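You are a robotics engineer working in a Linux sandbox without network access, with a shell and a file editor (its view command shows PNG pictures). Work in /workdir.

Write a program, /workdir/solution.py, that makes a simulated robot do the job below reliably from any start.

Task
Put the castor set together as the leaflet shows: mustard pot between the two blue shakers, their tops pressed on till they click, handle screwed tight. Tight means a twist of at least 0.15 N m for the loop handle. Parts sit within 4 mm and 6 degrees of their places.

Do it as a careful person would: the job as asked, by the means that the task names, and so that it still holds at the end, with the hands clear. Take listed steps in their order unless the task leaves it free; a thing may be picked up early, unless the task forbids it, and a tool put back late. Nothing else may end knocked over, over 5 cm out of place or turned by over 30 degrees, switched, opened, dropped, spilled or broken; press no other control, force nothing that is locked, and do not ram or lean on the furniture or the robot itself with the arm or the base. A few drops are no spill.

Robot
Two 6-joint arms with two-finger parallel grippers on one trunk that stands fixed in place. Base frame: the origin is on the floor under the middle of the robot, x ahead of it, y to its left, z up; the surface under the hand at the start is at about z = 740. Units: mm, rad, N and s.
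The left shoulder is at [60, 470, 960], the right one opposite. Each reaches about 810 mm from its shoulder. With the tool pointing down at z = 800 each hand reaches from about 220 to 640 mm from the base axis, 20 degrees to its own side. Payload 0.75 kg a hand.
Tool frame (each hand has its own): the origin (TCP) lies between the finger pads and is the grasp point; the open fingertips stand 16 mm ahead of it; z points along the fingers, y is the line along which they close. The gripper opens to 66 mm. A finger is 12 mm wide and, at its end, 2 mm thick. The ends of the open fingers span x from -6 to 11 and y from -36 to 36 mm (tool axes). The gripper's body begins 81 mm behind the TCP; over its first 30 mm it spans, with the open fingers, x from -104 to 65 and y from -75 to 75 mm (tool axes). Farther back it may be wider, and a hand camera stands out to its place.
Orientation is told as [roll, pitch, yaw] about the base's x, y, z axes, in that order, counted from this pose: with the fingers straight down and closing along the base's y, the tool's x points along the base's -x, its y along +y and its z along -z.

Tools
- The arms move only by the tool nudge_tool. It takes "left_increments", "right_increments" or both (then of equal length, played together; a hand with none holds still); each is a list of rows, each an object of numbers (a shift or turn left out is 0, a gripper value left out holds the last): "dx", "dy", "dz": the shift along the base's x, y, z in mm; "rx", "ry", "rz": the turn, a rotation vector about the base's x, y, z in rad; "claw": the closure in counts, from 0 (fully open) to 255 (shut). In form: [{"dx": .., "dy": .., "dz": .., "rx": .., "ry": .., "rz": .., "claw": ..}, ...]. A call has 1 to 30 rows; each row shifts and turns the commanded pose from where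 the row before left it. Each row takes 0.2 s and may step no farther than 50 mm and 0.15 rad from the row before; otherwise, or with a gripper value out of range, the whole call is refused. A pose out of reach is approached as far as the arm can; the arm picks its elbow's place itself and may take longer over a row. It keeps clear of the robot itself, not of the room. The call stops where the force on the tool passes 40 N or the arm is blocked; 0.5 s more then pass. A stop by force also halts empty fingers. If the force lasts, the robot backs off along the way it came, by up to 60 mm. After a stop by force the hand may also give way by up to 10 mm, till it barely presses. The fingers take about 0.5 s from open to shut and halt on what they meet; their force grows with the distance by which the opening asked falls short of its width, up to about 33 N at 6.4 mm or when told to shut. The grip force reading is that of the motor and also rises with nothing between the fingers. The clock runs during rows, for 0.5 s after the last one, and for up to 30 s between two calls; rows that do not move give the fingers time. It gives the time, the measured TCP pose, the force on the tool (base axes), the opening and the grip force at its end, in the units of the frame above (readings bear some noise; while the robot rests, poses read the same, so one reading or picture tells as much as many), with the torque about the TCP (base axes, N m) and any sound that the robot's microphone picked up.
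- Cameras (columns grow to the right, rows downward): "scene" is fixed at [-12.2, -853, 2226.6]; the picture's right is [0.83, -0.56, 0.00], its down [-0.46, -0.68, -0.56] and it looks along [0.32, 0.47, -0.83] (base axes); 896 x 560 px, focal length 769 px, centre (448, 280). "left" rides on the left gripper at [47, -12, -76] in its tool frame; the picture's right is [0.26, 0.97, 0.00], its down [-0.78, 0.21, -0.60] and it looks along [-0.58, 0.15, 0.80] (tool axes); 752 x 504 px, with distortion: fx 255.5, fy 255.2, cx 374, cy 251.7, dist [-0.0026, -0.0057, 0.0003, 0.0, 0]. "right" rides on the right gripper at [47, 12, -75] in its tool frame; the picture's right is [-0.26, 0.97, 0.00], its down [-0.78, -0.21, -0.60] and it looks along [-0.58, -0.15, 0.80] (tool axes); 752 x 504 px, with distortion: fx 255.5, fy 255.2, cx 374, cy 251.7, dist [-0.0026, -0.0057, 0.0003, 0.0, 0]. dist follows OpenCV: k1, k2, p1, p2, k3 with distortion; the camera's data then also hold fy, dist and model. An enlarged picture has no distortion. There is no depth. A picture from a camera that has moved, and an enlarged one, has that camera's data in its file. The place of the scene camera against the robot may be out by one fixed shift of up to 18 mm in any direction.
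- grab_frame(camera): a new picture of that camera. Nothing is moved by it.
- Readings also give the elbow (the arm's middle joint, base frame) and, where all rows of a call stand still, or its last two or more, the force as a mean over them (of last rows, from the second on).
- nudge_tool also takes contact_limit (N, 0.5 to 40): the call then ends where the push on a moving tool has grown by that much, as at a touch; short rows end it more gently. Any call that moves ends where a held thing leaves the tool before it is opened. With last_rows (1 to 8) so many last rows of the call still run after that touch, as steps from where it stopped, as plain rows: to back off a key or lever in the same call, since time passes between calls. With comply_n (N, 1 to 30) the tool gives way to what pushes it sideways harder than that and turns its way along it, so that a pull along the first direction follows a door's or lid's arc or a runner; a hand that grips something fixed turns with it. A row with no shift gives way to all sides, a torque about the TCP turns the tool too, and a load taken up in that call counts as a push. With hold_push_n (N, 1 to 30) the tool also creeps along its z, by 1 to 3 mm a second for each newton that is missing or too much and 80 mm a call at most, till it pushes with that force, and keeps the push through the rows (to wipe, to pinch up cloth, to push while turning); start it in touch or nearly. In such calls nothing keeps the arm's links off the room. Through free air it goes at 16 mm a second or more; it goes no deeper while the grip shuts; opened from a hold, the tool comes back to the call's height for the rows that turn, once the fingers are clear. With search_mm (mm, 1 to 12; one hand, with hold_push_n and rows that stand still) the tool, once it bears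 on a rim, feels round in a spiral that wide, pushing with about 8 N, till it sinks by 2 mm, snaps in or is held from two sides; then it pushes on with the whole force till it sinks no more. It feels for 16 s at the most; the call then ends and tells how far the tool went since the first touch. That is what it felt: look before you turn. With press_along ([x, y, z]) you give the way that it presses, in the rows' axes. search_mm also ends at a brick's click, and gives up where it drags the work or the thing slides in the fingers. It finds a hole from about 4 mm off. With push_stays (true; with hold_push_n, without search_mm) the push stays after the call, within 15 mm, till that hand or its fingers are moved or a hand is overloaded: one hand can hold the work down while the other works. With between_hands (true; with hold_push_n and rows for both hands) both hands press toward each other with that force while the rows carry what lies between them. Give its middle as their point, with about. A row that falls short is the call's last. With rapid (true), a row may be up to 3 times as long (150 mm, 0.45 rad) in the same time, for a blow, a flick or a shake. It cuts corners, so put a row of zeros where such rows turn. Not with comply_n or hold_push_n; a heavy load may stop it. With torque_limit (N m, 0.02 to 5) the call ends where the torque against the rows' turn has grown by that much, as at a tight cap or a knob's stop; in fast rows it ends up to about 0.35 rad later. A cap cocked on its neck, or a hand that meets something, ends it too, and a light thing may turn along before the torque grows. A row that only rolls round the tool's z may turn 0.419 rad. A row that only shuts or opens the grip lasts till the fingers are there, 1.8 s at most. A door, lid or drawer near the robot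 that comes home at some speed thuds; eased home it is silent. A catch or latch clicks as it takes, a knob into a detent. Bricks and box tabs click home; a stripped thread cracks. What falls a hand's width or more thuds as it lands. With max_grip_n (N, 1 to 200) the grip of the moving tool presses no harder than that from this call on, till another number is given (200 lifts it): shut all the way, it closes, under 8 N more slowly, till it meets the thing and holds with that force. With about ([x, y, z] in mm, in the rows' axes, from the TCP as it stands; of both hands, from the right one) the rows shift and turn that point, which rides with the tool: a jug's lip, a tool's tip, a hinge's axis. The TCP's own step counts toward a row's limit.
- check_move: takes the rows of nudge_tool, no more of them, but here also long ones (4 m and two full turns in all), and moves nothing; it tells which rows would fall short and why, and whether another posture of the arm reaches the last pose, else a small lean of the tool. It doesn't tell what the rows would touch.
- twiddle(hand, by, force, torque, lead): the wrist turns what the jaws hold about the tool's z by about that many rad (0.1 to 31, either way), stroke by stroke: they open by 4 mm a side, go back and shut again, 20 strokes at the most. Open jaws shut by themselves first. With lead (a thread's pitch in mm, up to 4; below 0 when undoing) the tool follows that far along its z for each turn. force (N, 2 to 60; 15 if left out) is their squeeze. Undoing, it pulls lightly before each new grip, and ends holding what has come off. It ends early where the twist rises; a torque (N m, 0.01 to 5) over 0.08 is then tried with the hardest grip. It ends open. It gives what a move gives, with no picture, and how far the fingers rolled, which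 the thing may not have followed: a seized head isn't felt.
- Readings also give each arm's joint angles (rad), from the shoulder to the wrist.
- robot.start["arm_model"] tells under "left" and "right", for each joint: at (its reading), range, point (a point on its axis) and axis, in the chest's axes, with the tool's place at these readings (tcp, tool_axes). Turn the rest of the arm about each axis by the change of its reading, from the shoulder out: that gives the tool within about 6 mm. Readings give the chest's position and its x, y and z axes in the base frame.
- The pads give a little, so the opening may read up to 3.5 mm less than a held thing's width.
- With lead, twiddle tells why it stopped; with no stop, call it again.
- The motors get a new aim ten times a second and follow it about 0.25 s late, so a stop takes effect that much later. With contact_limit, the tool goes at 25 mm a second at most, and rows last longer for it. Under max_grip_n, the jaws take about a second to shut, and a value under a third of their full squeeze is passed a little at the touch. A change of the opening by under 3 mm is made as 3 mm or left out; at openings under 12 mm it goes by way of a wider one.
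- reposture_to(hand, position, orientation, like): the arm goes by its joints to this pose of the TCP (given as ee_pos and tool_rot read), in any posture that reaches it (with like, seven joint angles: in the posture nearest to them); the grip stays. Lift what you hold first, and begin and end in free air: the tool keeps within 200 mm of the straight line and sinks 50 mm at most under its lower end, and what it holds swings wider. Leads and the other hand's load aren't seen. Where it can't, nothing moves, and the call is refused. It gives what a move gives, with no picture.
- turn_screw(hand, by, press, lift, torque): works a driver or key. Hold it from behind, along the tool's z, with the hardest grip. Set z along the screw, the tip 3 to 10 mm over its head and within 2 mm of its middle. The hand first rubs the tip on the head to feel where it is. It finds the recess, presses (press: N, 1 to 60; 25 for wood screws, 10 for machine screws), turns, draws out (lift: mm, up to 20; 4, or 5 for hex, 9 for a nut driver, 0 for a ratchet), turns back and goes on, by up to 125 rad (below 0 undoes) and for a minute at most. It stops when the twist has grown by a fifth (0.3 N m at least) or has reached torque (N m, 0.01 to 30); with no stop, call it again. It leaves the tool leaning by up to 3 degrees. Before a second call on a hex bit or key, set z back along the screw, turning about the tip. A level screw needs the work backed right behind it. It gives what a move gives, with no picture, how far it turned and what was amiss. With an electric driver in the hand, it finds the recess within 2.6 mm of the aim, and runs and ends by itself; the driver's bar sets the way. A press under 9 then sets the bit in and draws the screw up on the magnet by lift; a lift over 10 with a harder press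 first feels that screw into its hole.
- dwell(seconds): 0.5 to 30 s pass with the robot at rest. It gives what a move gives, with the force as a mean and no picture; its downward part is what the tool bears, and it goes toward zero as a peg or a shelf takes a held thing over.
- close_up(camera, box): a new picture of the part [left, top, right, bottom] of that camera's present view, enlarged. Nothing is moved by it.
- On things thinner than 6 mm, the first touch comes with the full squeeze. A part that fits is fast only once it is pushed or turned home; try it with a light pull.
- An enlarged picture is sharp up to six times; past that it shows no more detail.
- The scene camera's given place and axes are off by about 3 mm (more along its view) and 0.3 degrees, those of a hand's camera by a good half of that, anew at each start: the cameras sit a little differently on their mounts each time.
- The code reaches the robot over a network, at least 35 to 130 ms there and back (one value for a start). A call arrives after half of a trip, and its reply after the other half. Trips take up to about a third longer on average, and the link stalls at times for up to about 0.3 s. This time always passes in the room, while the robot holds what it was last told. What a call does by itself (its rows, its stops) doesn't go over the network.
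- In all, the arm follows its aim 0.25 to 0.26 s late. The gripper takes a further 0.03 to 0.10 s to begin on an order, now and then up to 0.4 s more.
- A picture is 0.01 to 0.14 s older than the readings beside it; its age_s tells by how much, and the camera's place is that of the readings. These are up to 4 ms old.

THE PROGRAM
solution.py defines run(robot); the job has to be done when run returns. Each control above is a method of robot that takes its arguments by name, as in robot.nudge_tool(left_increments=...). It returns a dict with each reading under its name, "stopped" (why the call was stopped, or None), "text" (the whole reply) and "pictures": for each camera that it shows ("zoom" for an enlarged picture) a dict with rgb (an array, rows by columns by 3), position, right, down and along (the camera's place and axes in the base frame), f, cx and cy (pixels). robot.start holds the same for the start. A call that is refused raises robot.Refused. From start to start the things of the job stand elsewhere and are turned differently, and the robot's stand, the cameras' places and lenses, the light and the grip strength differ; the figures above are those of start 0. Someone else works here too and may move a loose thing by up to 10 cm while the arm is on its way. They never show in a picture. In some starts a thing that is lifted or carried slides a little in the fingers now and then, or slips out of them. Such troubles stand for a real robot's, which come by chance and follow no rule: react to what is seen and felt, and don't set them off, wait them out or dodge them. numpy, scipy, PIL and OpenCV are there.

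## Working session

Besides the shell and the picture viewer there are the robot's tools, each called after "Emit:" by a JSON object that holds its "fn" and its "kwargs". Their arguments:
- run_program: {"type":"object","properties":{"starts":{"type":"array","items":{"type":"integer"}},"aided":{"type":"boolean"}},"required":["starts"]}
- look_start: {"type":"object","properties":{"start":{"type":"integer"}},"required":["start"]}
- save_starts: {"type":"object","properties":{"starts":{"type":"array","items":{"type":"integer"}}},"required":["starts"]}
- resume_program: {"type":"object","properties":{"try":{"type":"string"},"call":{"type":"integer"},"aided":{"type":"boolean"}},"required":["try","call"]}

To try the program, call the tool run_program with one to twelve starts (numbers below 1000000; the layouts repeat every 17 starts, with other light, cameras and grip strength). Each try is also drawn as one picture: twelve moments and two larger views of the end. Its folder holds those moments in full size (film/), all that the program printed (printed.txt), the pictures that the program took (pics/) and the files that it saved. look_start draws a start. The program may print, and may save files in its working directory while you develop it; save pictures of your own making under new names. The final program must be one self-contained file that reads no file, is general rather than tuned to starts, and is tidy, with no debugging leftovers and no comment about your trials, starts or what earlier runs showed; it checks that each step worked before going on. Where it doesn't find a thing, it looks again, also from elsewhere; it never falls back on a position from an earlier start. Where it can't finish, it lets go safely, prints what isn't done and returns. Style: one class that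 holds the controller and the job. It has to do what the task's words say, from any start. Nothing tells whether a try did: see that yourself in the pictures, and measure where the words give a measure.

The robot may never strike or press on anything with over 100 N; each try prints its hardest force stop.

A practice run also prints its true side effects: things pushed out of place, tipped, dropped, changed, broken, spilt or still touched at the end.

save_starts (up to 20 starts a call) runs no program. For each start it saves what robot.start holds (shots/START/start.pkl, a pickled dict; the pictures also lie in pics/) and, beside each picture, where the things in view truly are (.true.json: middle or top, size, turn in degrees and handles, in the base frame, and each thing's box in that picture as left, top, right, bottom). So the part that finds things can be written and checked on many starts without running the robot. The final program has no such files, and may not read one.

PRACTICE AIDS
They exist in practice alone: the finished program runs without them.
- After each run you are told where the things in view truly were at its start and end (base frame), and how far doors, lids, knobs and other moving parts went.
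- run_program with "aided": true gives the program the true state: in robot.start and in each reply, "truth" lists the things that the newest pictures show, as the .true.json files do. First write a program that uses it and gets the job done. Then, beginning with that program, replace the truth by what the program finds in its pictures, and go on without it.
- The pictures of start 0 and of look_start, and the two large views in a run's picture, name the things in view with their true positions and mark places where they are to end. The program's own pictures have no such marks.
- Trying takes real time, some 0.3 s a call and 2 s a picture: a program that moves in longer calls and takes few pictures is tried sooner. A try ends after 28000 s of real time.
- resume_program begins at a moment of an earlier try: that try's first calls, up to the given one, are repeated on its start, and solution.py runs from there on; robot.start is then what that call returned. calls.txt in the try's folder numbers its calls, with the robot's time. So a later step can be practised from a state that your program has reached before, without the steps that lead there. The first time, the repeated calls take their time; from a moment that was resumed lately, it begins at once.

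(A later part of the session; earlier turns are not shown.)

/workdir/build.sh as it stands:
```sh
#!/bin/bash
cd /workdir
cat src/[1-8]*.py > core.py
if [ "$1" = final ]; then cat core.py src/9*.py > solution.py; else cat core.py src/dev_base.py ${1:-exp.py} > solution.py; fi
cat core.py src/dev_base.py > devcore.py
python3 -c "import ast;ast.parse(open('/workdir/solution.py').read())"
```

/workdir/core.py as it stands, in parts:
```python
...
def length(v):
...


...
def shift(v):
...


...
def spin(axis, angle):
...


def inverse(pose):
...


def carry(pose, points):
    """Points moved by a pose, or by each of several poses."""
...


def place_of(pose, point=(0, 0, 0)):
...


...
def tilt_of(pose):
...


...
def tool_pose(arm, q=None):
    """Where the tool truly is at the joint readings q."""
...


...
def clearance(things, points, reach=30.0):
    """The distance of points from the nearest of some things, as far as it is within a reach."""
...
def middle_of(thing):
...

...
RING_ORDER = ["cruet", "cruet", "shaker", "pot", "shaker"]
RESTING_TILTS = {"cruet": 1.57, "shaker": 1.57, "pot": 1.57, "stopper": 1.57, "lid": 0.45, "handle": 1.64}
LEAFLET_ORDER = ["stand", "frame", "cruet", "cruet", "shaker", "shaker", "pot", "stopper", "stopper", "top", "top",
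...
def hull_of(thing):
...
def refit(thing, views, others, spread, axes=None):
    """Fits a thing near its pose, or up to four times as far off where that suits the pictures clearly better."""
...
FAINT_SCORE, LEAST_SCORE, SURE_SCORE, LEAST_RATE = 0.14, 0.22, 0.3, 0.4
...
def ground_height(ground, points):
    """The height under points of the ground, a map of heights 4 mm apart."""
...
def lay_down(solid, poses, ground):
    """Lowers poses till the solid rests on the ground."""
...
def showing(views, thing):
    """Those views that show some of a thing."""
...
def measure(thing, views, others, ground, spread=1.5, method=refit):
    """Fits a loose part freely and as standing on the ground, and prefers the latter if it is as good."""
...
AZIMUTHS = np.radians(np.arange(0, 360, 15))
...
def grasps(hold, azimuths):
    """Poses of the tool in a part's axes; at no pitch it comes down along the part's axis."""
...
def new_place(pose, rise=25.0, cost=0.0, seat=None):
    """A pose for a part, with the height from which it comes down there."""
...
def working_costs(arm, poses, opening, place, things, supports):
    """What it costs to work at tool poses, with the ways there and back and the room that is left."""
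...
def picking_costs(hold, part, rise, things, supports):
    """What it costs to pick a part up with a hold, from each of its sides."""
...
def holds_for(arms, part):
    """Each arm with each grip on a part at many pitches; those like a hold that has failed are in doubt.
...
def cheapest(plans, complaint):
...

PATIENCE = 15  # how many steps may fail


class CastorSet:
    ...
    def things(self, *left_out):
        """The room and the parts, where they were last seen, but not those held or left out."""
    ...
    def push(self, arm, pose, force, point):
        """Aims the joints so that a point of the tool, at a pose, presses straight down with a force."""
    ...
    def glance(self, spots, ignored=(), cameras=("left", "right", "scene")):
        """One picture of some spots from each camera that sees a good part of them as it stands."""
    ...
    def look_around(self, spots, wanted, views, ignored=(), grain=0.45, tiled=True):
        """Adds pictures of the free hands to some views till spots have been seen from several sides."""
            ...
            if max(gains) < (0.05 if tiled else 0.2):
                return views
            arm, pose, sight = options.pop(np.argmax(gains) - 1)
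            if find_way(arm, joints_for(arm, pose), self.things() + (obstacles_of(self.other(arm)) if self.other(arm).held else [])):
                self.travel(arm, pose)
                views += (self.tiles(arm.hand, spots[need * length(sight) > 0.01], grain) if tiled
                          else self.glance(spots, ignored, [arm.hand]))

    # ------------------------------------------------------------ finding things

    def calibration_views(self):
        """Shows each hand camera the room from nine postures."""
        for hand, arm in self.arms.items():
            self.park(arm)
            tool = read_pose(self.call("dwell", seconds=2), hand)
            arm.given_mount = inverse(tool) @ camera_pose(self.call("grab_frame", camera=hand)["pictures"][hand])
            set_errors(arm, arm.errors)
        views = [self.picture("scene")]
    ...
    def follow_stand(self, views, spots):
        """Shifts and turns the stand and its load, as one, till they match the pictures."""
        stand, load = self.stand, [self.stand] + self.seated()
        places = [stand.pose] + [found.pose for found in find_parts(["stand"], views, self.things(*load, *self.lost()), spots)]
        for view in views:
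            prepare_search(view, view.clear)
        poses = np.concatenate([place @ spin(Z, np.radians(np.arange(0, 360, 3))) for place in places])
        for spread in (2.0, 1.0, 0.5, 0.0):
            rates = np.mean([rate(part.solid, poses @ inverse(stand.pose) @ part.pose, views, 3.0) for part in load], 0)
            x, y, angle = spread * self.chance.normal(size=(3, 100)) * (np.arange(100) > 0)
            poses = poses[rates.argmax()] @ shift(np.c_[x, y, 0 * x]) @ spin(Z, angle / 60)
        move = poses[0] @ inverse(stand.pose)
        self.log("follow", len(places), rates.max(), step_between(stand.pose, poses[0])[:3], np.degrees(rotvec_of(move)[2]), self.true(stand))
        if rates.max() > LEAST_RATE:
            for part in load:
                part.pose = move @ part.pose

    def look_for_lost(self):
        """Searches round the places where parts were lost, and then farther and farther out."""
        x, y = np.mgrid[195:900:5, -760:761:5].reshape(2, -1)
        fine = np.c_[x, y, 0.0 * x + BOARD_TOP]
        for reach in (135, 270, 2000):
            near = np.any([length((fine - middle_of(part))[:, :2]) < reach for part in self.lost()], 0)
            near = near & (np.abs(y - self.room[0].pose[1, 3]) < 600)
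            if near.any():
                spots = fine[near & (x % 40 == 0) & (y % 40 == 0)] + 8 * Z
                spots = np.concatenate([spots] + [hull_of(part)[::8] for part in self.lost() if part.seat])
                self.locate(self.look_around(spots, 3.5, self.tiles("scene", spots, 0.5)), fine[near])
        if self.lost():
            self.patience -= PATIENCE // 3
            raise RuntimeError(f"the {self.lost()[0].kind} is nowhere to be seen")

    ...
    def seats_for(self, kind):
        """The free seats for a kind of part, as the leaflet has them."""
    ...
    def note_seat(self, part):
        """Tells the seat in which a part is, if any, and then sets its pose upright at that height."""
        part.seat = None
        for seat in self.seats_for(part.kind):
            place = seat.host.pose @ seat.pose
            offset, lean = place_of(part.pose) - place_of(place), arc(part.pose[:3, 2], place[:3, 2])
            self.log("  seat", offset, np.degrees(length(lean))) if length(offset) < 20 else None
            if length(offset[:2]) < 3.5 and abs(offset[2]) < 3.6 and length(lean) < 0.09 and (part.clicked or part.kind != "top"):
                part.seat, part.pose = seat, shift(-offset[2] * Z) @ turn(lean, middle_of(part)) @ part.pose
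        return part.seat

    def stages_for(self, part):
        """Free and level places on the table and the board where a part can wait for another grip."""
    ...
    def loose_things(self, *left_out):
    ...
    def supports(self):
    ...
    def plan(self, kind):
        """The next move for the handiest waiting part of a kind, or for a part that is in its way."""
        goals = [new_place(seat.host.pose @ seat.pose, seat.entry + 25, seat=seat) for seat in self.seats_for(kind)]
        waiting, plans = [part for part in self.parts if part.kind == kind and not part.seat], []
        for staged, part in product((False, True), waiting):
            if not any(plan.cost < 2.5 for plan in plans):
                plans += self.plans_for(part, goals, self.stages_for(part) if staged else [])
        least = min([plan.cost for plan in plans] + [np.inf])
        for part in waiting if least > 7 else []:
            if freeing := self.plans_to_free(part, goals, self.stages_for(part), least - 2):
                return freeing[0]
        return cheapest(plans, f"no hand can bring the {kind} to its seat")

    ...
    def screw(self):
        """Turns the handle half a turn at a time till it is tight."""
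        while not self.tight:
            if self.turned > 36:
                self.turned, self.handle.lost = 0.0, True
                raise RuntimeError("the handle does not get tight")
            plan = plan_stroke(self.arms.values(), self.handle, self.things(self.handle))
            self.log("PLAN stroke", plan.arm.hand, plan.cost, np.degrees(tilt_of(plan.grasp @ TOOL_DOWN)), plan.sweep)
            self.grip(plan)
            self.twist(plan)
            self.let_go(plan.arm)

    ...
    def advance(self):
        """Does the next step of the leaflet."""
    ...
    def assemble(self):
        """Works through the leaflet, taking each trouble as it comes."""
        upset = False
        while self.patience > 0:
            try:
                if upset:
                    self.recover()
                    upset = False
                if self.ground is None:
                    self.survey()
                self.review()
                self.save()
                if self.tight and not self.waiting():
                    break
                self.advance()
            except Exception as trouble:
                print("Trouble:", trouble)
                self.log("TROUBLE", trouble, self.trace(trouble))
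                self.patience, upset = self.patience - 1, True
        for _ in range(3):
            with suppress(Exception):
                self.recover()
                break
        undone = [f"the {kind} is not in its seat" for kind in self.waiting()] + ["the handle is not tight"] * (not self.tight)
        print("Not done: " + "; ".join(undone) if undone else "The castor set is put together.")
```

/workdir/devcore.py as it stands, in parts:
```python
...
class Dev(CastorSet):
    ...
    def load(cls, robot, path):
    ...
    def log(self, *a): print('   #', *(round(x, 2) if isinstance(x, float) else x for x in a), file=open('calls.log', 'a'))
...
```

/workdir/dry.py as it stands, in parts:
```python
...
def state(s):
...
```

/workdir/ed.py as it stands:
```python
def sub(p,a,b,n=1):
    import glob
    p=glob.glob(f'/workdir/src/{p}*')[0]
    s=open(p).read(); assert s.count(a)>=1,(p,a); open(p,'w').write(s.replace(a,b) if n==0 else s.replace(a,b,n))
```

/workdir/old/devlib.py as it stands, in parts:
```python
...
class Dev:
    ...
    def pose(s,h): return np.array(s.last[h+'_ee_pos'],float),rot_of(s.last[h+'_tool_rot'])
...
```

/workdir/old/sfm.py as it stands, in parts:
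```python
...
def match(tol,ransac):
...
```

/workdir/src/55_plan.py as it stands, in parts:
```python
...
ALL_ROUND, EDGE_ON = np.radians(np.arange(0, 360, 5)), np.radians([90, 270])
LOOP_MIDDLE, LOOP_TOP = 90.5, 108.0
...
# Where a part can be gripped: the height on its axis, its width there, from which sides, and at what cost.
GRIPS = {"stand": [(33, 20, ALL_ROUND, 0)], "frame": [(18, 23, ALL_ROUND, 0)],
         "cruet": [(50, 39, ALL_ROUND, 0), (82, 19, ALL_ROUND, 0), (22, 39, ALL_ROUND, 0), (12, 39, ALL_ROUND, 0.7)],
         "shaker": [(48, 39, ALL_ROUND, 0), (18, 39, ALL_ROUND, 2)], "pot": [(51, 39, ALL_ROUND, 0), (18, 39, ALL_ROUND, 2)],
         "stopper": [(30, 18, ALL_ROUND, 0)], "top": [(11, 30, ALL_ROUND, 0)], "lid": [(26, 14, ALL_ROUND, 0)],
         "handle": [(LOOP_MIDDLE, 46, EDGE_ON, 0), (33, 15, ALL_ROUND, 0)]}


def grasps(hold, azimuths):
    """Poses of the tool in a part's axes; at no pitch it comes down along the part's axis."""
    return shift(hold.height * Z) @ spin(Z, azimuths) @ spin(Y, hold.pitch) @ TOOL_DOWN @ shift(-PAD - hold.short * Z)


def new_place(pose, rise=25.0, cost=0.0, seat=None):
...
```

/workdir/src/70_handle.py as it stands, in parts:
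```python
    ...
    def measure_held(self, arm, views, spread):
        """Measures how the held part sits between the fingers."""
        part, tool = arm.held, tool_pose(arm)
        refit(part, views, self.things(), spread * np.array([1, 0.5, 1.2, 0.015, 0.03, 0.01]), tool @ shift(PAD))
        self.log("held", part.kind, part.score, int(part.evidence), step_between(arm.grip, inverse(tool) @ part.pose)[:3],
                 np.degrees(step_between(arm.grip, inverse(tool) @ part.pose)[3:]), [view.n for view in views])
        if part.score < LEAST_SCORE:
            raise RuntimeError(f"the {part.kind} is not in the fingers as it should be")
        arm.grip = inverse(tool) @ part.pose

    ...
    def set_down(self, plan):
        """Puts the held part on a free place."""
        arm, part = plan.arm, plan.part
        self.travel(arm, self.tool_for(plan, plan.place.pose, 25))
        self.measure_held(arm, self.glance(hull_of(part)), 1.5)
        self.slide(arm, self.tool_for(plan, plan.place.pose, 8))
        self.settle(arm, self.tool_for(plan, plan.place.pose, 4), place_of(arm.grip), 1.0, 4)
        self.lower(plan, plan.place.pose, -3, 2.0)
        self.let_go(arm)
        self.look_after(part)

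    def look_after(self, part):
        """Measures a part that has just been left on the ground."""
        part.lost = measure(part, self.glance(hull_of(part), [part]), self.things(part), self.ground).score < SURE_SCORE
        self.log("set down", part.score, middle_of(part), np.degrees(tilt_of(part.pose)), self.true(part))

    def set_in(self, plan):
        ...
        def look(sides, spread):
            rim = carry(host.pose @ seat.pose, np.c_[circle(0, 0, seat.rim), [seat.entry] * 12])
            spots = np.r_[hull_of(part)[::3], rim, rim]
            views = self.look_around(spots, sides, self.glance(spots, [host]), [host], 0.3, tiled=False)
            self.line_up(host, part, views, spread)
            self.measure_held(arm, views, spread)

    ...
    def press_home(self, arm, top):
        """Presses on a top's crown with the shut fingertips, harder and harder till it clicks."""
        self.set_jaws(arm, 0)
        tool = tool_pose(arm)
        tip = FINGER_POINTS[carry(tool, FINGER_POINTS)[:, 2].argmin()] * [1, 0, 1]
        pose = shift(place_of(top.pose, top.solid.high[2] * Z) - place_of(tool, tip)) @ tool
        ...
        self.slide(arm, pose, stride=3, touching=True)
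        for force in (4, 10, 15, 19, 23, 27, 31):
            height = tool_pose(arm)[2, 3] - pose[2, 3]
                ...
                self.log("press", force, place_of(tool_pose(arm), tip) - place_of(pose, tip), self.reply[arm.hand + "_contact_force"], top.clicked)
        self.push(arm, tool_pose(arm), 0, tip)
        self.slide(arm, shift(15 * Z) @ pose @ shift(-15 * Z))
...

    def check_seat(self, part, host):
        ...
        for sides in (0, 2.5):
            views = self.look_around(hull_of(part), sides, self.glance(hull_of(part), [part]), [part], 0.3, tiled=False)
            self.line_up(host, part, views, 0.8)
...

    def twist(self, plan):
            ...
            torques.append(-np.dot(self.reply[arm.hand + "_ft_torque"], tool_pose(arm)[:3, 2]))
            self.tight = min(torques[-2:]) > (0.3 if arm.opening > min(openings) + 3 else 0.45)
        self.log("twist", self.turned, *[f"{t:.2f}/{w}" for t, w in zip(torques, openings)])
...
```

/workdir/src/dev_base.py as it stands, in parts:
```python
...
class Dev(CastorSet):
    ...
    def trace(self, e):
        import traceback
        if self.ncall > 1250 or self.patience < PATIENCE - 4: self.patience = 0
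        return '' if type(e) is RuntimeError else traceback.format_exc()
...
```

```bash
cd /workdir; for s in 23 25 31 32 34 38 46; do f=runs/036_start$s/calls.log; echo "=== $s"; for n in $(grep -n "TROUBLE" $f | head -3 | grep -v "no hand" | cut -d: -f1); do p=$(head -$n $f | grep -n "# PLAN" | tail -1 | cut -d: -f1); sed -n "${p}p" $f; sed -n "$((p+1)),${n}p" $f | grep -v " pic \|settled" | tail -5 | cut -c1-170 | sed 's/F \[.*\] w/w/'; sed -n "$n,\$p" $f | grep -m2 "found\|where it" | cut -c1-120; done; done
```

```text
=== 23
   # PLAN frame left 1 -0.0 pitch 0 18 [438.  142.4 791.4] 0
258 nudge left=5 355.3 [418.9 308.9 779.6] w 34.9 0.1 
259 nudge left=3 356.5 [417.1 309.2 774.8] w 34.9 0.1 
260 nudge left=2 max_grip_n=200 357.6 [417.  309.3 774.4] w 23.4 28.6 
261 nudge left=6 360.1 [420.  307.8 802.5] w 0.0 22.5 stopped in row 6 (left hand): the held thing left the tool; the commanded p
   # TROUBLE the left arm was stopped: stopped in row 6 (left hand): the held thing left the tool; the commanded pose is now the measured one 
   # where it was frame 0.54 0.03 0.04 0.03 0.05 0.04 0.05 0.04
   # where it was cruet 0.53
=== 25
   # PLAN cruet right 1 1.72 pitch -68 82 [501.9 -33.5 762.4] 0
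263 nudge right=6 403.0 [641.7  -6.4 844.5] w 20.8 32.2 
264 nudge right=14 406.4 [495.7 -33.9 916.5] w 20.8 31.9 
   # host frame 0.0 0 [0. 0. 0.]
   # held cruet 0.0 0 [ 0. -0.  0.] [0. 0. 0.] []
   # TROUBLE the cruet is not in the fingers as it should be 
   # where it was cruet 0.61 0.07 0.08 0.0 0.0 0.2
   # where it was cruet 0.53
=== 31
   # PLAN shaker left 1 2.26 pitch -70 48 [510.8 126.3 763.8] 0
233 nudge left=3 377.6 [524.2 -70.7 801.1] w 51.4 0.1 
234 nudge left=3 378.8 [525.1 -69.1 799.8] w 51.4 0.0 
235 nudge left=3 379.9 [524.6 -70.8 800.8] w 51.4 0.0 
236 nudge left=2 max_grip_n=200 381.3 [524.5 -70.7 800.3] w 0.0 23.7 
   # TROUBLE the fingers did not get the shaker 
   # where it was shaker 0.04 0.12 0.07
   # found shaker 0.57 [ 591.  -103.1  786.7] 0.0 None
=== 32
   # PLAN handle left 2 2.88 pitch -50 33 [295.   5. 740.] 0
563 nudge left=3 805.1 [636.6 312.5 758.5] w 27.0 0.0 
564 nudge left=3 806.3 [637.  312.4 758.3] w 27.0 0.0 
565 nudge left=3 807.5 [636.9 313.8 757.1] w 27.0 0.1 
566 nudge left=2 max_grip_n=200 808.7 [637.2 313.8 757.2] w 0.0 22.1 
   # TROUBLE the fingers did not get the handle 
   # where it was handle 0.23 0.01 0.01 0.01 0.01 0.01 0.01 0.01 0.23 0.22 0.12 0.09 0.09 0.14 0.15
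   # found handle 0.39 [567.7 271.6 755.5] 95.79 None
   # PLAN handle right 1 0.16 pitch -30 33 [ 518.8 -174.7  817.6] 0
   # host stand 0.51 733 [ 0.  -0.   0.2]
   #   view right 631 0.4 195 [ 0.1 -0.3 -0.7]
   #   view scene 632 0.52 548 [-0.   0.2  0.1]
   # held handle 0.19 362 [-1.5  0.1  0.9] [ 2.1 -1.5 -0.7] [631, 632]
   # TROUBLE the handle is not in the fingers as it should be 
   # where it was handle 0.15 0.12 0.1 0.06 0.09 0.08 0.08 0.09 0.15 0.09 0.06 0.04 0.05 0.05 0.07
   # found handle 0.36 [477.1   4.  807.5] 0.0 None
=== 34
   # PLAN cruet right 1 1.81 pitch -70 50 [407.2  24.7 762.9] 0
244 nudge right=3 371.3 [ 514.4 -237.7  774.1] w 50.4 0.2 
245 nudge right=2 max_grip_n=200 372.5 [ 514.4 -237.6  774.1] w 37.5 32.8 
246 nudge right=6 374.2 [ 514.6 -236.7  797.4] w 37.5 32.7 
247 nudge right=30 377.0 [ 560.9 -288.1  980.1] w 0.0 22.6 stopped in row 7 (right hand): the held thing left the tool; the comman
   # TROUBLE the right arm was stopped: stopped in row 7 (right hand): the held thing left the tool; the commanded pose is now the measured one 
   # where it was cruet 0.08 0.0 0.0
   # found cruet 0.53 [ 460.4 -305.7  769.6] 90.5 None
=== 38
   # PLAN cruet right 1 1.06 pitch -60 82 [420.8 -32.4 762.7] 0
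163 nudge right=2 max_grip_n=200 255.8 [683.  -92.6 836.4] w 20.8 32.5 
164 nudge right=6 257.5 [679.6 -93.2 850. ] w 20.8 32.9 
165 nudge left=25 263.1 [ 298.3  509.3 1020.8] w 30.9 0.0 
166 nudge right=30 267.0 [536.1  -9.  937.1] w 0.0 25.0 stopped in row 13 (right hand): the held thing left the tool; the command
   # TROUBLE the right arm was stopped: stopped in row 13 (right hand): the held thing left the tool; the commanded pose is now the measured one 
   # where it was cruet 0.09 0.09 0.08 0.07 0.07 0.07
   # found cruet 0.56 [614.8 -20.2 795.2] 0.0 None
   # PLAN cruet right 2 5.81 pitch -142 22 [ 423.3 -305.4  759.5] 90
271 nudge right=3 442.8 [ 757.  -307.6  764.9] w 51.0 0.1 
272 nudge right=2 max_grip_n=200 444.0 [ 757.1 -307.4  764.5] w 37.9 32.9 
273 nudge right=6 445.7 [ 753.  -306.8  778.7] w 37.9 32.9 
274 nudge right=30 450.7 [ 628.2 -349.4  835.8] w 0.0 23.1 stopped in row 19 (right hand): the held thing left the tool; the c
   # TROUBLE the right arm was stopped: stopped in row 19 (right hand): the held thing left the tool; the commanded pose is now the measured one 
   # where it was cruet 0.08 0.0 0.0
   # where it was stopper 0.05 0.0
   # PLAN handle left 2 4.05 pitch -70 33 [445. 245. 749.] 0
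737 nudge left=7 1115.9 [502.1 325.6 769. ] w 26.6 0.0 
738 nudge left=3 1117.1 [502.  326.1 768.2] w 26.6 0.0 
739 nudge left=2 max_grip_n=200 1118.3 [501.9 326.7 768.1] w 15.6 33.6 
740 nudge left=6 1120.3 [502.4 326.4 794.6] w 0.0 25.8 stopped in row 6 (left hand): the held thing left the tool; the commande
   # TROUBLE the left arm was stopped: stopped in row 6 (left hand): the held thing left the tool; the commanded pose is now the measured one 
   # where it was handle 0.18 0.0 0.0 0.0 0.0 0.0 0.0 0.0 0.18 0.15 0.13 0.13 0.1 0.17 0.16
   # found handle 0.39 [518.6 320.2 756.3] 94.64 None
=== 46
   # PLAN pot right 1 1.33 pitch -20 51 [ 295. -100.  740.] 0
174 nudge right=2 max_grip_n=200 276.1 [ 645.9 -493.1  977.6] w 51.1 0.1 
175 nudge right=30 282.7 [ 624.5 -276.8  852.6] w 51.1 0.0 
176 nudge right=9 285.0 [ 614.2 -237.9  835.8] w 51.1 0.1 
   # before grasp pot 0.04 739 [-0.5 -0.8  0.2] [-0.  0.  0.] [177, 178, 179]
   # TROUBLE the pot is no longer where it was 
   # TROUBLE the pot is no longer where it was 
   # where it was pot 0.04 0.57 0.0
```

```bash
cd /workdir; cat > stats.py <<'E'
import glob,re,sys,collections
S=collections.defaultdict(list)
for f in [f for r in sys.argv[1:] for f in glob.glob(f'runs/{r}_*/calls.log')]:
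    for l in open(f):
        m=re.match(r'\s+# (before grasp|held|host|check|found) (\w+) ([\d.]+)( \d+)?',l)
        if m: S[m[1],m[2]].append((float(m[3]),f.split('start')[1].split('/')[0]))
for k in sorted(S):
    v=sorted(S[k]); print(*k,len(v),'med %.2f'%v[len(v)//2][0],' '.join('%.2f(%s)'%x for x in v[:5]))
E
python3 stats.py 034 036; for d in runs/036_start*; do echo $d $(grep -c RIM $d/calls.log) doubts $(grep -c doubt $d/calls.log) $(grep "# twist" $d/calls.log | tail -1 | awk '{print $3, $(NF-3), $(NF-2), $(NF-1), $NF}') $(grep -o "heard: [a-z ,]*" $d/calls.log | sort | uniq -c | tr -s ' \n' ' '); done
```

```text
before grasp cruet 67 med 0.63 0.48(21) 0.49(28) 0.52(17) 0.52(23) 0.52(26)
before grasp frame 27 med 0.56 0.06(29) 0.10(28) 0.46(34) 0.48(18) 0.51(31)
before grasp handle 193 med 0.46 0.25(18) 0.25(32) 0.32(18) 0.35(18) 0.37(23)
before grasp lid 29 med 0.50 0.34(34) 0.35(45) 0.40(27) 0.40(34) 0.41(28)
before grasp pot 38 med 0.68 0.04(46) 0.43(29) 0.52(18) 0.53(18) 0.53(41)
before grasp shaker 65 med 0.59 0.24(31) 0.48(29) 0.49(17) 0.49(18) 0.51(28)
before grasp stand 9 med 0.56 0.48(25) 0.49(25) 0.51(21) 0.53(45) 0.56(28)
before grasp stopper 53 med 0.47 0.30(18) 0.31(25) 0.32(28) 0.32(29) 0.32(30)
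before grasp top 59 med 0.58 0.45(18) 0.49(41) 0.50(41) 0.51(17) 0.52(17)
check cruet 49 med 0.59 0.38(31) 0.49(21) 0.52(30) 0.52(34) 0.53(43)
check frame 25 med 0.53 0.09(24) 0.12(24) 0.46(17) 0.48(25) 0.48(45)
check handle 22 med 0.46 0.39(18) 0.40(41) 0.41(38) 0.42(34) 0.43(26)
check lid 23 med 0.46 0.34(17) 0.38(29) 0.38(34) 0.40(28) 0.41(22)
check pot 24 med 0.65 0.58(41) 0.59(26) 0.59(34) 0.60(25) 0.60(46)
check shaker 48 med 0.59 0.49(31) 0.51(26) 0.52(18) 0.52(18) 0.52(25)
check stopper 48 med 0.51 0.36(43) 0.40(45) 0.41(27) 0.43(29) 0.44(18)
check top 49 med 0.65 0.44(21) 0.49(25) 0.51(21) 0.57(34) 0.57(34)
found cruet 54 med 0.61 0.48(27) 0.50(38) 0.51(22) 0.52(21) 0.52(28)
found frame 26 med 0.58 0.50(28) 0.51(19) 0.51(32) 0.52(18) 0.52(29)
found handle 29 med 0.39 0.27(28) 0.28(18) 0.28(41) 0.29(32) 0.31(33)
found lid 24 med 0.51 0.34(22) 0.35(43) 0.35(45) 0.37(28) 0.39(26)
found pot 26 med 0.69 0.56(18) 0.59(18) 0.61(29) 0.62(26) 0.62(54)
found shaker 49 med 0.60 0.49(18) 0.54(21) 0.54(28) 0.54(29) 0.55(17)
found stopper 49 med 0.45 0.33(18) 0.37(18) 0.40(22) 0.40(22) 0.40(26)
found top 49 med 0.50 0.27(31) 0.40(28) 0.41(18) 0.41(28) 0.43(19)
held cruet 114 med 0.59 0.00(25) 0.16(26) 0.35(38) 0.38(26) 0.42(17)
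held frame 54 med 0.55 0.37(34) 0.39(25) 0.39(29) 0.39(31) 0.40(23)
held handle 68 med 0.45 0.19(32) 0.26(18) 0.33(43) 0.34(33) 0.35(18)
held lid 53 med 0.45 0.28(34) 0.32(34) 0.35(23) 0.35(28) 0.35(43)
held pot 60 med 0.66 0.40(29) 0.44(38) 0.51(26) 0.52(26) 0.54(25)
held shaker 112 med 0.57 0.40(21) 0.40(26) 0.43(31) 0.44(26) 0.45(23)
held stopper 102 med 0.48 0.26(31) 0.28(18) 0.29(27) 0.35(18) 0.35(25)
held top 107 med 0.63 0.50(31) 0.52(21) 0.52(31) 0.52(31) 0.53(31)
host cruet 145 med 0.58 0.41(28) 0.42(28) 0.44(45) 0.45(31) 0.46(34)
host frame 366 med 0.51 0.00(25) 0.30(31) 0.32(31) 0.35(31) 0.38(28)
host pot 70 med 0.53 0.39(28) 0.40(34) 0.41(18) 0.42(21) 0.42(21)
host shaker 147 med 0.50 0.00(29) 0.26(31) 0.36(21) 0.36(28) 0.38(21)
host stand 169 med 0.47 0.00(19) 0.00(24) 0.00(30) 0.00(30) 0.15(24)
runs/036_start23 4 doubts 5 19.55 0.22/5.1 0.45/5.1 0.63/5.4 0.67/6.6 2 heard: snap
runs/036_start25 2 doubts 3 19.25 0.00/5.7 0.38/5.7 0.50/5.5 0.63/6.0 2 heard: snap
runs/036_start31 1 doubts 6 2 heard: snap
runs/036_start32 1 doubts 0 19.25 0.00/5.2 0.34/5.2 0.45/5.5 0.57/6.0 2 heard: snap
runs/036_start33 2 doubts 2 19.15 19.15 0.00/6.2 0.47/6.5 0.54/7.2 2 heard: snap
runs/036_start34 0 doubts 4 19.55 0.39/5.3 0.45/5.3 0.63/5.3 0.77/5.6 2 heard: snap
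runs/036_start38 0 doubts 1 19.35 0.00/6.1 0.27/5.9 0.56/6.2 0.61/6.9 2 heard: snap
runs/036_start41 0 doubts 1 19.65 0.15/6.8 0.32/6.5 0.45/6.8 0.59/7.1 2 heard: snap
runs/036_start43 0 doubts 11 19.75 0.31/5.1 0.38/5.4 0.48/6.3 0.54/7.2 2 heard: snap
runs/036_start45 0 doubts 8 19.35 0.33/5.5 0.33/5.5 0.59/5.5 0.68/5.9 2 heard: snap
runs/036_start46 0 doubts 6 18.81 0.39/4.7 0.45/4.7 0.47/5.0 0.67/5.6 2 heard: snap
runs/036_start54 0 doubts 0 19.15 19.15 0.00/6.0 0.46/6.3 0.59/6.7 2 heard: snap
```

```bash
cd /workdir; export OMP_NUM_THREADS=1 OPENBLAS_NUM_THREADS=1; cat > t.py <<'E'
from ed import sub
s=open('src/70_handle.py').read()
a=s.index('        for force in (4, 10, 15'); b=s.index('        self.push(arm, tool_pose(arm), 0, tip)')
s=s[:a]+'''        lead = np.zeros(3)
        for force in (4, 8, 12, 16, 20, 24, 28, 32):
            drift = place_of(tool_pose(arm), tip) - place_of(pose, tip)
            if top.clicked or length(drift) > 7:
                break
            lead = np.r_[np.clip(lead - 0.7 * drift, -5, 5)[:2], drift[2]]
            self.push(arm, shift(lead) @ pose, force, tip)
            self.log("press", force, place_of(tool_pose(arm), tip) - place_of(pose, tip), self.reply[arm.hand + "_contact_force"], top.clicked)
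'''+s[b:]
open('src/70_handle.py','w').write(s)
sub('70','if part.score < LEAST_SCORE:\n            raise RuntimeError(f"the {part.kind} is not in the fingers','if part.score < FAINT_SCORE:\n            raise RuntimeError(f"the {part.kind} is not in the fingers')
sub('70','self.measure_held(arm, self.glance(hull_of(part)), 1.5)','self.measure_held(arm, self.observe(hull_of(part)), 1.5)')
sub('70','measure(part, self.glance(hull_of(part), [part]), self.things(part), self.ground)','measure(part, self.observe(hull_of(part), [part]), self.things(part), self.ground)')
sub('70','views = self.look_around(spots, sides, self.glance(spots, [host]), [host], 0.3, tiled=False)','views = self.observe(spots, [host], sides)')
sub('70','views = self.look_around(hull_of(part), sides, self.glance(hull_of(part), [part]), [part], 0.3, tiled=False)','views = self.observe(hull_of(part), [part], sides)')
sub('70','''            self.tight = min(torques[-2:]) > (0.3 if arm.opening > min(openings) + 3 else 0.45)''','''            pried = arm.opening > min(openings) + 3
            self.tight = min(torques[-2:]) > (0.3 if pried else 0.45 if self.turned > THREAD - 4 else 0.6)''')
sub('60','''PATIENCE = 15  # how many steps may fail
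''','''PATIENCE = 15  # how many steps may fail
THREAD = 6 * np.pi  # about how far the handle turns till it is tight
''')
sub('80','if self.turned > 36:','if self.turned > 2 * THREAD:')
sub('65','''    # ------------------------------------------------------------ finding things
''','''    def observe(self, spots, ignored=(), sides=0):
        """Close pictures of some spots, for which free hands come if more sides are wanted or none is seen."""
        views = self.glance(spots, ignored)
        return self.look_around(spots, sides if views else max(sides, 1.6), views, ignored, 0.3, tiled=False)

    # ------------------------------------------------------------ finding things
''')
sub('65','''        if rates.max() > LEAST_RATE:
            for part in load:
                part.pose = move @ part.pose
''','''        for part in load if rates.max() > LEAST_RATE else []:
            part.pose = move @ part.pose
        for part in load[1:]:
            seen = refit(copy(part), showing(views, part), self.things(part), [1.5, 1.5, 0.3, 0, 0, part.solid.turns[2]])
            if seen.score > SURE_SCORE and seen.evidence > 3 * part.solid.radius:
                part.pose = seen.pose
''')
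sub('65','"""Shifts and turns the stand and its load, as one, till they match the pictures."""','"""Shifts and turns the stand and its load, first as one, till they match the pictures."""')
sub('80','length(offset[:2]) < 3.5 and','length(offset[:2]) < 8 and')
sub('80','''        return cheapest(plans, f"no hand can bring the {kind} to its seat")''','''        for part in [] if plans else waiting:
            part.lost = True
        return cheapest(plans, f"no hand can bring the {kind} to its seat")''')
sub('40','"stopper": 1.57, "lid": 0.45,','"stopper": 1.57, "top": 0.7, "lid": 0.45,')
E
python3 t.py; ./build.sh; cat > drop.py <<'E'
# parts dropped at random in the middle of the job: is there a plan?
from dry import *
TILTS={'cruet':[1.57],'shaker':[1.57,1.57,3.14],'pot':[1.57,1.57,3.14],'stopper':[1.62],'top':[1.6,3.14,0],'lid':[2.1,0.87,0],'handle':[1.66]}
for seed in range(int(sys.argv[1]),int(sys.argv[2])):
    r=np.random.default_rng(seed); L=r.choice([0,1,2,5,7,10,13,14,15,16]); d=state(L); n=r.integers(2,13)
    for p in d.parts[1:n]:
        seat=d.seats_for(p.kind)[0]; p.pose=seat.host.pose@seat.pose; p.seat=seat
    p=d.parts[n]; home=middle_of(p)
    for q in d.parts[n+1:]:
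        if q.kind==p.kind: seat=d.seats_for(q.kind)[0]; q.pose=seat.host.pose@seat.pose; q.seat=seat
    for k in range(200):
        spot=home+r.uniform()*(place_of(d.stand.pose)-home)+[*r.normal(size=2)*60,0]; t=r.choice(TILTS[p.kind])
        p.pose=lay_down(p.solid,(shift(spot)@spin(Z,r.uniform(0,7))@spin(Y,t)@spin(Z,np.pi/2)@shift(-p.solid.middle))[None],d.ground)[0]
        if np.ptp(ground_height(d.ground,hull_of(p)))<2 and clearance(d.loose_things(p),carry(p.pose,p.solid.edges[:,0])).min()>0.5 and place_of(inverse(d.room[1].pose),middle_of(p))[0]<-20: break
    else: continue
    gaps='set %d'%clearance([d.stand],hull_of(p),99).min(),'edge %d'%(np.abs(place_of(inverse(d.room[0].pose),middle_of(p))[1])-130)
    info=(seed,L,p.kind,round(np.degrees(t)),middle_of(p).round(),*gaps); out=[]
    try:
        for k in range(7):
            plan=d.plan(p.kind); q=plan.part; q.pose=plan.put@inverse(plan.grasp); out.append('%s%.1f'%(q.kind[:2],plan.cost))
            if plan.place.seat: break
            if tilt_of(q.pose)<.8: q.pose=lay_down(q.solid,shift([place_of(q.pose)]),d.ground)[0]
        else: out.append('LOOP')
    except RuntimeError: out.append('FAIL')
    print(*info,*out,flush=True)
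E
python3 drop.py 0 80 > o1.txt & python3 drop.py 80 160 > o2.txt; wait; cat o1.txt o2.txt | wc -l; cat o1.txt o2.txt | grep "FAIL\|LOOP"
```

```text
160
1 7 stopper 93 [493.  -9. 759.] set 1 edge -89 FAIL
15 16 top 180 [ 440. -146.  760.] set 38 edge -72 FAIL
17 14 lid 120 [ 540. -204.  761.] set 99 edge -117 FAIL
26 15 stopper 93 [ 629. -241.  759.] set 28 edge -54 FAIL
27 0 top 180 [ 514. -202.  760.] set 40 edge -120 FAIL
28 13 lid 120 [ 574. -235.  761.] set 99 edge -88 FAIL
43 10 top 180 [ 422. -232.  760.] set 99 edge -26 FAIL
55 16 lid 120 [ 521. -231.  761.] set 39 edge -112 FAIL
56 5 top 180 [ 597. -119.  760.] set 40 edge -34 FAIL
57 0 top 180 [433. -93. 760.] set 6 edge -50 FAIL
59 14 stopper 93 [650.  -8. 759.] set 39 edge -20 FAIL
63 7 stopper 93 [367.  85. 750.] set 5 edge 36 FAIL
68 7 stopper 93 [529.  22. 759.] set 3 edge -125 FAIL
69 0 stopper 93 [554. -61. 759.] set 14 edge -85 FAIL
73 15 stopper 93 [ 586. -249.  759.] set 2 edge -96 FAIL
86 16 stopper 93 [ 592. -167.  759.] set 8 edge -37 FAIL
95 7 stopper 93 [604.  59. 759.] set 37 edge -59 FAIL
105 2 top 180 [585. -36. 760.] set 19 edge -69 FAIL
107 1 top 180 [564. -99. 760.] set 40 edge -92 FAIL
118 5 handle 95 [501. 349. 757.] set 99 edge -105 FAIL
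122 15 lid 120 [ 394. -172.  752.] set 29 edge 30 FAIL
123 0 top 180 [ 530. -180.  760.] set 40 edge -120 FAIL
131 7 top 180 [429. -36. 760.] set 33 edge -25 FAIL
140 13 top 180 [419.  44. 760.] set 9 edge -37 FAIL
141 5 top 180 [ 518. -145.  760.] set 40 edge -112 FAIL
144 5 top 180 [ 419. -140.  760.] set 40 edge -48 FAIL
```

```bash
cd /workdir; export OMP_NUM_THREADS=1 OPENBLAS_NUM_THREADS=1; cat o1.txt o2.txt | awk '{k=$3" "$4; n[k]++; if(/FAIL|LOOP/) f[k]++} END{for(k in n) print k,n[k],f[k]+0}' | sort; cat >> drop.py <<'E'
    if out[-1]=='FAIL' and len(sys.argv)>3:
        H=holds_for(d.arms.values(),p); fmt=lambda h,c:'%s%d:%.1f'%(h.arm.hand[0],round(np.degrees(h.pitch)),c)
        for name,th in (('all',d.loose_things(p)),('none',[])):
            o=[fmt(h,c) for h in H if np.isfinite(c:=picking_costs(h,p,25,th,d.supports()).min())]; print('   pick',name,*o[:16])
            if o: break
        seat=d.seats_for(p.kind)[0]
        for name,pl in [('seat',new_place(seat.host.pose@seat.pose,35))]+[('stage',s) for s in d.stages_for(p)[:3]]:
            print('   put',name,round(np.degrees(tilt_of(pl.pose))),*[fmt(h,c) for h in H if np.isfinite(c:=working_costs(h.arm,pl.pose@grasps(h,AZIMUTHS),h.width+8,pl,d.loose_things(p),d.supports()).min())][:24])
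E
for s in 15 17 26 59 118; do python3 drop.py $s $((s+1)) v | cut -c1-230; done
```

```text
cruet 90 24 0
handle 95 20 1
lid 0 1 0
lid 120 5 4
lid 50 12 0
pot 180 8 0
pot 90 7 0
shaker 180 9 0
shaker 90 12 0
stopper 93 28 9
top 0 11 0
top 180 12 12
top 92 11 0
15 16 top 180 [ 440. -146.  760.] set 38 edge -72 FAIL
   pick all l130:1.3 r-150:0.2 r-140:0.2 r120:0.7 r130:0.3 r140:0.2 r150:0.2
   put seat 0 l-90:1.0 l-80:0.6 l-70:0.6 l-60:0.6 l-50:0.7 l-40:0.7 l-30:1.5 l30:1.9 l40:0.7 l50:0.7 l60:0.6 l70:0.6 r-90:1.0 r-80:0.7 r-70:0.6 r-60:0.6 r-50:0.7 r-40:0.7 r-30:1.0 r-20:2.1 r20:2.3 r30:0.7 r40:0.7 r50:0.7
   put stage 0 l-50:0.4 l-40:0.4 l-30:0.3 l-20:0.2 l-10:0.1 l0:0.0 l10:0.1 l20:0.2 l30:0.3 l40:0.4 r-50:0.4 r-40:0.4 r-30:0.3 r-20:0.2 r-10:0.1 r0:0.0 r10:0.1 r20:0.2 r30:0.3 r40:0.4
   put stage 40 l-70:1.2 l-60:0.0 l-50:0.0 l-40:0.0 l-30:0.0 l-20:0.2 l-10:2.3 l10:2.5 l20:0.2 l30:0.0 l40:0.0 l50:1.7 r-70:1.4 r-60:0.0 r-50:0.0 r-40:0.0 r-30:0.1 r-20:0.3 r-10:3.4 r10:4.2 r20:0.2 r30:0.1 r40:0.0 r50:1.7
   put stage 40 l-60:0.1 l-50:0.0 l-40:0.0 l-30:0.0 l-20:0.0 l-10:0.1 l0:0.1 l10:0.1 l20:0.0 l30:0.0 l40:0.0 l50:0.1 l60:1.6 r-90:1.2 r-80:0.5 r-70:0.3 r-60:0.0 r-50:0.0 r-40:0.0 r-30:1.6 r30:1.9 r40:0.3 r50:0.2 r60:0.1
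17 14 lid 120 [ 540. -204.  761.] set 99 edge -117 FAIL
   pick all r-110:8.5
   put seat 0 l-90:0.9 l-80:0.6 l-70:0.4 l-60:0.3 l-50:0.2 l-40:0.1 l-30:0.1 l-20:1.1 l20:1.4 l30:0.1 l40:0.1 l50:0.2 l60:0.3 l70:0.4 r-90:1.0 r-80:0.7 r-70:0.5 r-60:0.3 r-50:0.2 r-40:0.1 r-30:0.8 r30:1.1 r40:0.1 r50:0.2
   put stage 0 l-60:0.3 l-50:0.2 l-40:0.1 l-30:0.1 l-20:0.0 l-10:0.0 l0:-0.0 l10:0.0 l20:0.0 l30:0.1 l40:0.1 l50:0.8 r-60:0.3 r-50:0.2 r-40:0.1 r-30:0.1 r-20:0.0 r-10:0.0 r0:-0.0 r10:0.0 r20:0.0 r30:0.1 r40:0.1 r50:0.8
   put stage 26 l-60:0.8 l-50:0.1 l-40:0.0 l-30:0.0 l-20:0.0 l-10:0.1 l0:2.8 l10:0.1 l20:0.0 l30:0.0 l40:0.5 l50:0.7 r-60:0.8 r-50:0.1 r-40:0.0 r-30:0.0 r-20:0.0 r-10:0.3 r0:5.9 r10:0.3 r20:0.0 r30:0.0 r40:0.5 r50:0.7
   put stage 26 l-60:1.7 l-50:0.1 l-40:0.1 l-30:0.0 l-20:0.0 l-10:0.0 l0:0.1 l10:0.0 l20:0.0 l30:0.0 l40:0.2 l50:3.3 r-80:1.0 r-70:0.3 r-60:0.3 r-50:0.1 r-40:0.0 r-30:0.0 r-20:0.4 r20:0.9 r30:0.2 r40:0.2 r50:0.1 r60:0.3
26 15 stopper 93 [ 629. -241.  759.] set 28 edge -54 FAIL
   pick all
   pick none r-130:1.2 r-120:0.9 r-110:1.1 r130:1.5
   put seat 0 r-90:0.6 r-80:0.5 r-70:0.4 r-60:0.3 r-50:0.2 r-40:0.1 r-30:0.1 r-20:0.0 r-10:0.0 r0:0.0 r10:0.0 r20:0.0 r30:0.1 r40:0.1 r50:0.2 r60:0.3 r70:0.4 r80:0.5
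   put stage 0 l-60:0.3 l-50:0.2 l-40:0.1 l-30:0.1 l-20:0.0 l-10:0.0 l0:-0.0 l10:0.0 l20:0.0 l30:0.1 l40:0.1 l50:0.2 r-60:0.3 r-50:0.2 r-40:0.1 r-30:0.1 r-20:0.0 r-10:0.0 r0:-0.0 r10:0.0 r20:0.0 r30:0.1 r40:0.1 r50:0.2
   put stage 90 l-120:1.0 l-110:0.8 l-100:0.6 l-90:0.3 l-80:0.6 l-70:1.9 l-60:11.8 l60:9.7 l70:1.7 l80:0.6 l90:0.3 r-120:1.0 r-110:0.8 r-100:0.6 r-90:0.3 r-80:0.8 r-70:3.7 r70:3.4 r80:0.8 r90:0.3
   put stage 90 l-120:9.3 l-110:1.5 l-100:0.6 l-90:0.3 l-80:0.6 l-70:0.8 l-60:1.0 l-50:1.0 l40:1.0 l50:1.0 l60:1.0 l70:0.8 l80:0.6 l90:0.3 l100:0.6 l110:1.6 l120:10.8 r-120:1.4 r-110:0.8 r-100:0.6 r-90:0.3 r-80:5.4
59 14 stopper 93 [650.  -8. 759.] set 39 edge -20 FAIL
   pick all
   pick none
   put seat 0 l-90:0.6 l-80:0.5 l-70:0.4 l-60:0.3 l-50:0.2 l-40:0.1 l-30:0.1 l-20:0.0 l-10:0.2 l10:0.3 l20:0.0 l30:0.1 l40:0.1 l50:0.2 l60:0.3 l70:0.4 l80:0.5 l90:0.9 r-80:4.5 r-70:1.7 r-60:3.3 r60:2.9 r70:5.1 r80:4.5
   put stage 0 l-60:0.3 l-50:0.2 l-40:0.1 l-30:0.1 l-20:0.0 l-10:0.0 l0:-0.0 l10:0.0 l20:0.0 l30:0.1 l40:0.1 l50:0.2 r-60:0.3 r-50:0.2 r-40:0.1 r-30:0.1 r-20:0.0 r-10:0.0 r0:-0.0 r10:0.0 r20:0.0 r30:0.1 r40:0.1 r50:0.2
   put stage 90 l-120:1.0 l-110:0.8 l-100:0.6 l-90:0.3 l-80:0.6 l-70:1.8 l-60:12.3 l60:9.8 l70:1.7 l80:0.6 l90:0.3 r-120:1.0 r-110:0.8 r-100:0.6 r-90:0.3 r-80:0.8 r-70:3.1 r70:2.8 r80:0.7 r90:0.3
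   put stage 90 l-120:8.5 l-110:1.4 l-100:0.6 l-90:0.3 l-80:0.6 l-70:0.8 l-60:1.0 l-50:1.0 l40:1.0 l50:1.0 l60:1.0 l70:0.8 l80:0.6 l90:0.3 l100:0.6 l110:1.5 l120:9.9 r-120:1.4 r-110:0.8 r-100:0.6 r-90:0.3 r-80:4.5
118 5 handle 95 [501. 349. 757.] set 99 edge -105 FAIL
   pick all
   pick none
   put seat 0 l-90:0.7 l-80:0.5 l-70:0.4 l-60:0.3 l-50:0.2 l-40:0.1 l-30:0.1 l-20:3.4 l20:3.8 l30:0.2 l40:0.1 l50:0.2 l60:0.3 l70:0.4 l80:0.5 l90:0.7 l-60:1.2 l-50:0.3 l-40:0.1 l-30:0.1 l-20:0.8 l20:1.4 l30:0.1 l40:0.1
   put stage 0 l-90:0.6 l-80:0.5 l-70:0.4 l-60:0.3 l-50:0.2 l-40:0.1 l-30:0.1 l-20:0.0 l-10:0.0 l0:0.0 l10:0.0 l20:0.0 l30:0.1 l40:0.1 l50:0.2 l60:0.3 l70:0.4 l-60:0.3 l-50:0.2 l-40:0.1 l-30:0.1 l-20:0.0 l-10:0.0 l0:-0.0
   put stage 94 l-100:0.6 l-90:0.6 l60:4.3 l70:1.4 l80:0.9 l90:0.6 r-100:0.6 r-90:0.6 r60:7.9 r70:1.9 r80:0.9 r90:0.6
   put stage 94 l-110:2.8 l-100:0.7 l-90:0.6 l-80:0.9 l-70:1.1 l-60:1.2 l40:1.2 l50:1.2 l60:1.2 l70:1.1 l80:0.9 l90:0.6 l100:0.7 l110:3.2 r-120:1.5 r-110:0.9 r-100:0.6 r-90:0.6 r-80:1.7
```

```bash
cd /workdir; export OMP_NUM_THREADS=1 OPENBLAS_NUM_THREADS=1; cat > t.py <<'E'
from ed import sub
sub('40','"top": 0.7,','"top": 1.57,')
s=open('src/55_plan.py').read()
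a=s.index('GRIPS = {'); b=s.index('def grasps')
s=s[:a]+'''GRIPS = {"stand": [(33, 20, ALL_ROUND, 0)],
         "frame": [(18, 23, ALL_ROUND, 0)],
         "cruet": [(50, 39, ALL_ROUND, 0), (82, 19, ALL_ROUND, 0), (22, 39, ALL_ROUND, 0), (12, 39, ALL_ROUND, 0.7)],
         "shaker": [(48, 39, ALL_ROUND, 0), (18, 39, ALL_ROUND, 2)],
         "pot": [(51, 39, ALL_ROUND, 0), (18, 39, ALL_ROUND, 2)],
         "stopper": [(30, 18, ALL_ROUND, 0), (6, 11, ALL_ROUND, 2)],
         "top": [(11, 30, ALL_ROUND, 0)],
         "lid": [(26, 14, ALL_ROUND, 0), (8, 38, ALL_ROUND, 2)],
         "handle": [(LOOP_MIDDLE, 46, EDGE_ON, 0), (33, 15, ALL_ROUND, 0)]}


'''+s[b:]
open('src/55_plan.py','w').write(s)
sub('60','PATIENCE = 15  # how many steps may fail','PATIENCE = 150  # how many steps the job may take; one that fails counts as several')
sub('65','self.patience -= PATIENCE // 3','self.patience -= 35')
sub('80','''                self.advance()
''','''                self.patience -= 1
                self.advance()
''')
sub('80','self.patience - 1, True','self.patience - 7, True')
s=open('src/dev_base.py').read().replace('self.ncall > 1250 or self.patience < PATIENCE - 4','self.ncall > 1600 or self.patience < PATIENCE - 75'); open('src/dev_base.py','w').write(s)
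E
python3 t.py; ./build.sh; python3 drop.py 0 80 > o1.txt & python3 drop.py 80 160 > o2.txt; wait; cat o1.txt o2.txt | grep "FAIL\|LOOP"; grep -h "lid 120\|top 180" o1.txt | head -8
```

```text
17 14 lid 120 [ 540. -204.  761.] set 99 edge -117 FAIL
28 13 lid 120 [ 574. -235.  761.] set 99 edge -88 FAIL
55 16 lid 120 [ 521. -231.  761.] set 39 edge -112 FAIL
63 7 stopper 93 [367.  85. 750.] set 5 edge 36 FAIL
68 7 stopper 93 [529.  22. 759.] set 3 edge -125 FAIL
73 15 stopper 93 [ 586. -249.  759.] set 2 edge -96 FAIL
95 7 stopper 93 [604.  59. 759.] set 37 edge -59 FAIL
105 2 top 180 [585. -36. 760.] set 19 edge -69 FAIL
118 5 handle 95 [501. 349. 757.] set 99 edge -105 FAIL
122 15 lid 120 [ 394. -172.  752.] set 29 edge 30 FAIL
15 16 top 180 [ 440. -146.  760.] set 38 edge -72 to5.0 to0.6
17 14 lid 120 [ 540. -204.  761.] set 99 edge -117 FAIL
27 0 top 180 [ 514. -202.  760.] set 40 edge -120 to5.0 to0.6
28 13 lid 120 [ 574. -235.  761.] set 99 edge -88 FAIL
43 10 top 180 [ 422. -232.  760.] set 99 edge -26 to4.9 to0.6
46 10 lid 120 [ 454. -226.  761.] set 99 edge -57 li9.0 li2.6 li0.1
55 16 lid 120 [ 521. -231.  761.] set 39 edge -112 FAIL
56 5 top 180 [ 597. -119.  760.] set 40 edge -34 to5.0 to0.6
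```

```bash
cd /workdir; export OMP_NUM_THREADS=1 OPENBLAS_NUM_THREADS=1; sed -i "s/fmt=lambda h,c:'%s%d:%.1f'%(h.arm.hand\[0\],round(np.degrees(h.pitch)),c)/fmt=lambda h,c:'%s%d\/%d:%.1f'%(h.arm.hand[0],round(np.degrees(h.pitch)),h.height,c)/; s/H if np.isfinite(c:=working/H if abs(h.pitch)>1.2 and np.isfinite(c:=working/" drop.py; for s in 17 55 122; do python3 drop.py $s $((s+1)) v | cut -c1-230; done
```

```text
17 14 lid 120 [ 540. -204.  761.] set 99 edge -117 FAIL
   pick all r-110/26:8.5 r-150/8:0.1 r-140/8:0.0 r-130/8:0.0 r-120/8:0.0 r-110/8:0.7 r-100/8:5.4 r100/8:5.0 r110/8:1.0 r120/8:0.2 r130/8:0.0 r140/8:0.0 r150/8:0.1
   put seat 0 l-90/26:0.9 l-80/26:0.6 l-70/26:0.4 l70/26:0.4 l-70/8:1.7 l70/8:1.7 r-90/26:1.0 r-80/26:0.7 r-70/26:0.5 r70/26:0.5 r-80/8:1.6 r-70/8:1.2 r70/8:1.6
   put stage 0
   put stage 26
   put stage 26 r-80/26:1.0 r-70/26:0.3 r70/26:0.3 r-70/8:1.8
55 16 lid 120 [ 521. -231.  761.] set 39 edge -112 FAIL
   pick all r-150/8:0.1 r-140/8:0.0 r-130/8:0.0 r-120/8:0.4 r100/8:1.1 r110/8:0.0 r120/8:0.0 r130/8:0.0 r140/8:0.0 r150/8:0.1
   put seat 0 l-80/26:1.2 l-70/26:1.1 l70/26:1.1 l-80/8:2.2 l-70/8:2.0
   put stage 0
   put stage 26
   put stage 26 r-80/26:1.0 r-70/26:0.3 r70/26:0.3 r-70/8:1.8
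122 15 lid 120 [ 394. -172.  752.] set 29 edge 30 FAIL
   pick all r-150/8:1.1 r-140/8:0.2 r-130/8:0.0 r-120/8:0.8 r120/8:2.9 r130/8:1.4 r140/8:0.6 r150/8:1.1
   put seat 0
   put stage 0
   put stage 26
   put stage 26 r-80/26:0.9 r-70/26:0.3 r70/26:0.3 r-70/8:1.8
```

```bash
cd /workdir; export OMP_NUM_THREADS=1 OPENBLAS_NUM_THREADS=1; sed -i 's/"lid": 0.45,/"lid": 1.0,/' src/40_parts.py; ./build.sh; for s in 17 28 46 55 122; do python3 drop.py $s $((s+1)) | cut -c1-230; done; python3 dry.py 0 11; python3 syn.py l 5 19 33 38 77 153 165 189 | grep -o "lid[^|]*|\|LID[^|]*|" | tr '\n' ' '
```

```text
17 14 lid 120 [ 540. -204.  761.] set 99 edge -117 li8.5 li0.2
28 13 lid 120 [ 574. -235.  761.] set 99 edge -88 li8.8 li0.1
46 10 lid 120 [ 454. -226.  761.] set 99 edge -57 li5.6 li0.1
55 16 lid 120 [ 521. -231.  761.] set 39 edge -112 li9.9 li0.3
122 15 lid 120 [ 394. -172.  752.] set 29 edge 30 li14.2 li4.4 li0.1
0 6s fra L30|cru R-20|cru:4.6 R-120>l R-40|sha:1.5 R-20|sha:3.0 R30|pot R-40|sto R-20|sto R-30|top R-20|top:2.2 R30|lid:3.8 R-68> R40|han L40|stroke l 1.4 t22
11 8s slide l[48.  0.]|fra L-20|cru L-50|cru:5.1 L-112>l R40|sha:1.6 R-60|sha:3.6 R-10> L-10|pot R-40|sto R-40|sto R-40|top R-20|top:3.2 R0> L-10|lid:3.7 R-70> R-40|han:4.4 L-90>l L-50|stroke l 0.9 t14
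lid:4.8 R-82> L30| lid:4.8 R-86> L30| lid:5.2 R-80> L-10| lide l[36. 36.]| lid:4.9 R-90> L30| lid:5.5 R-82> L30| lid:6.2 R-86> L-40| lid:5.0 R-92> L30| lide l[48.  0.]| lid:5.9 R-82> L-30| 
```

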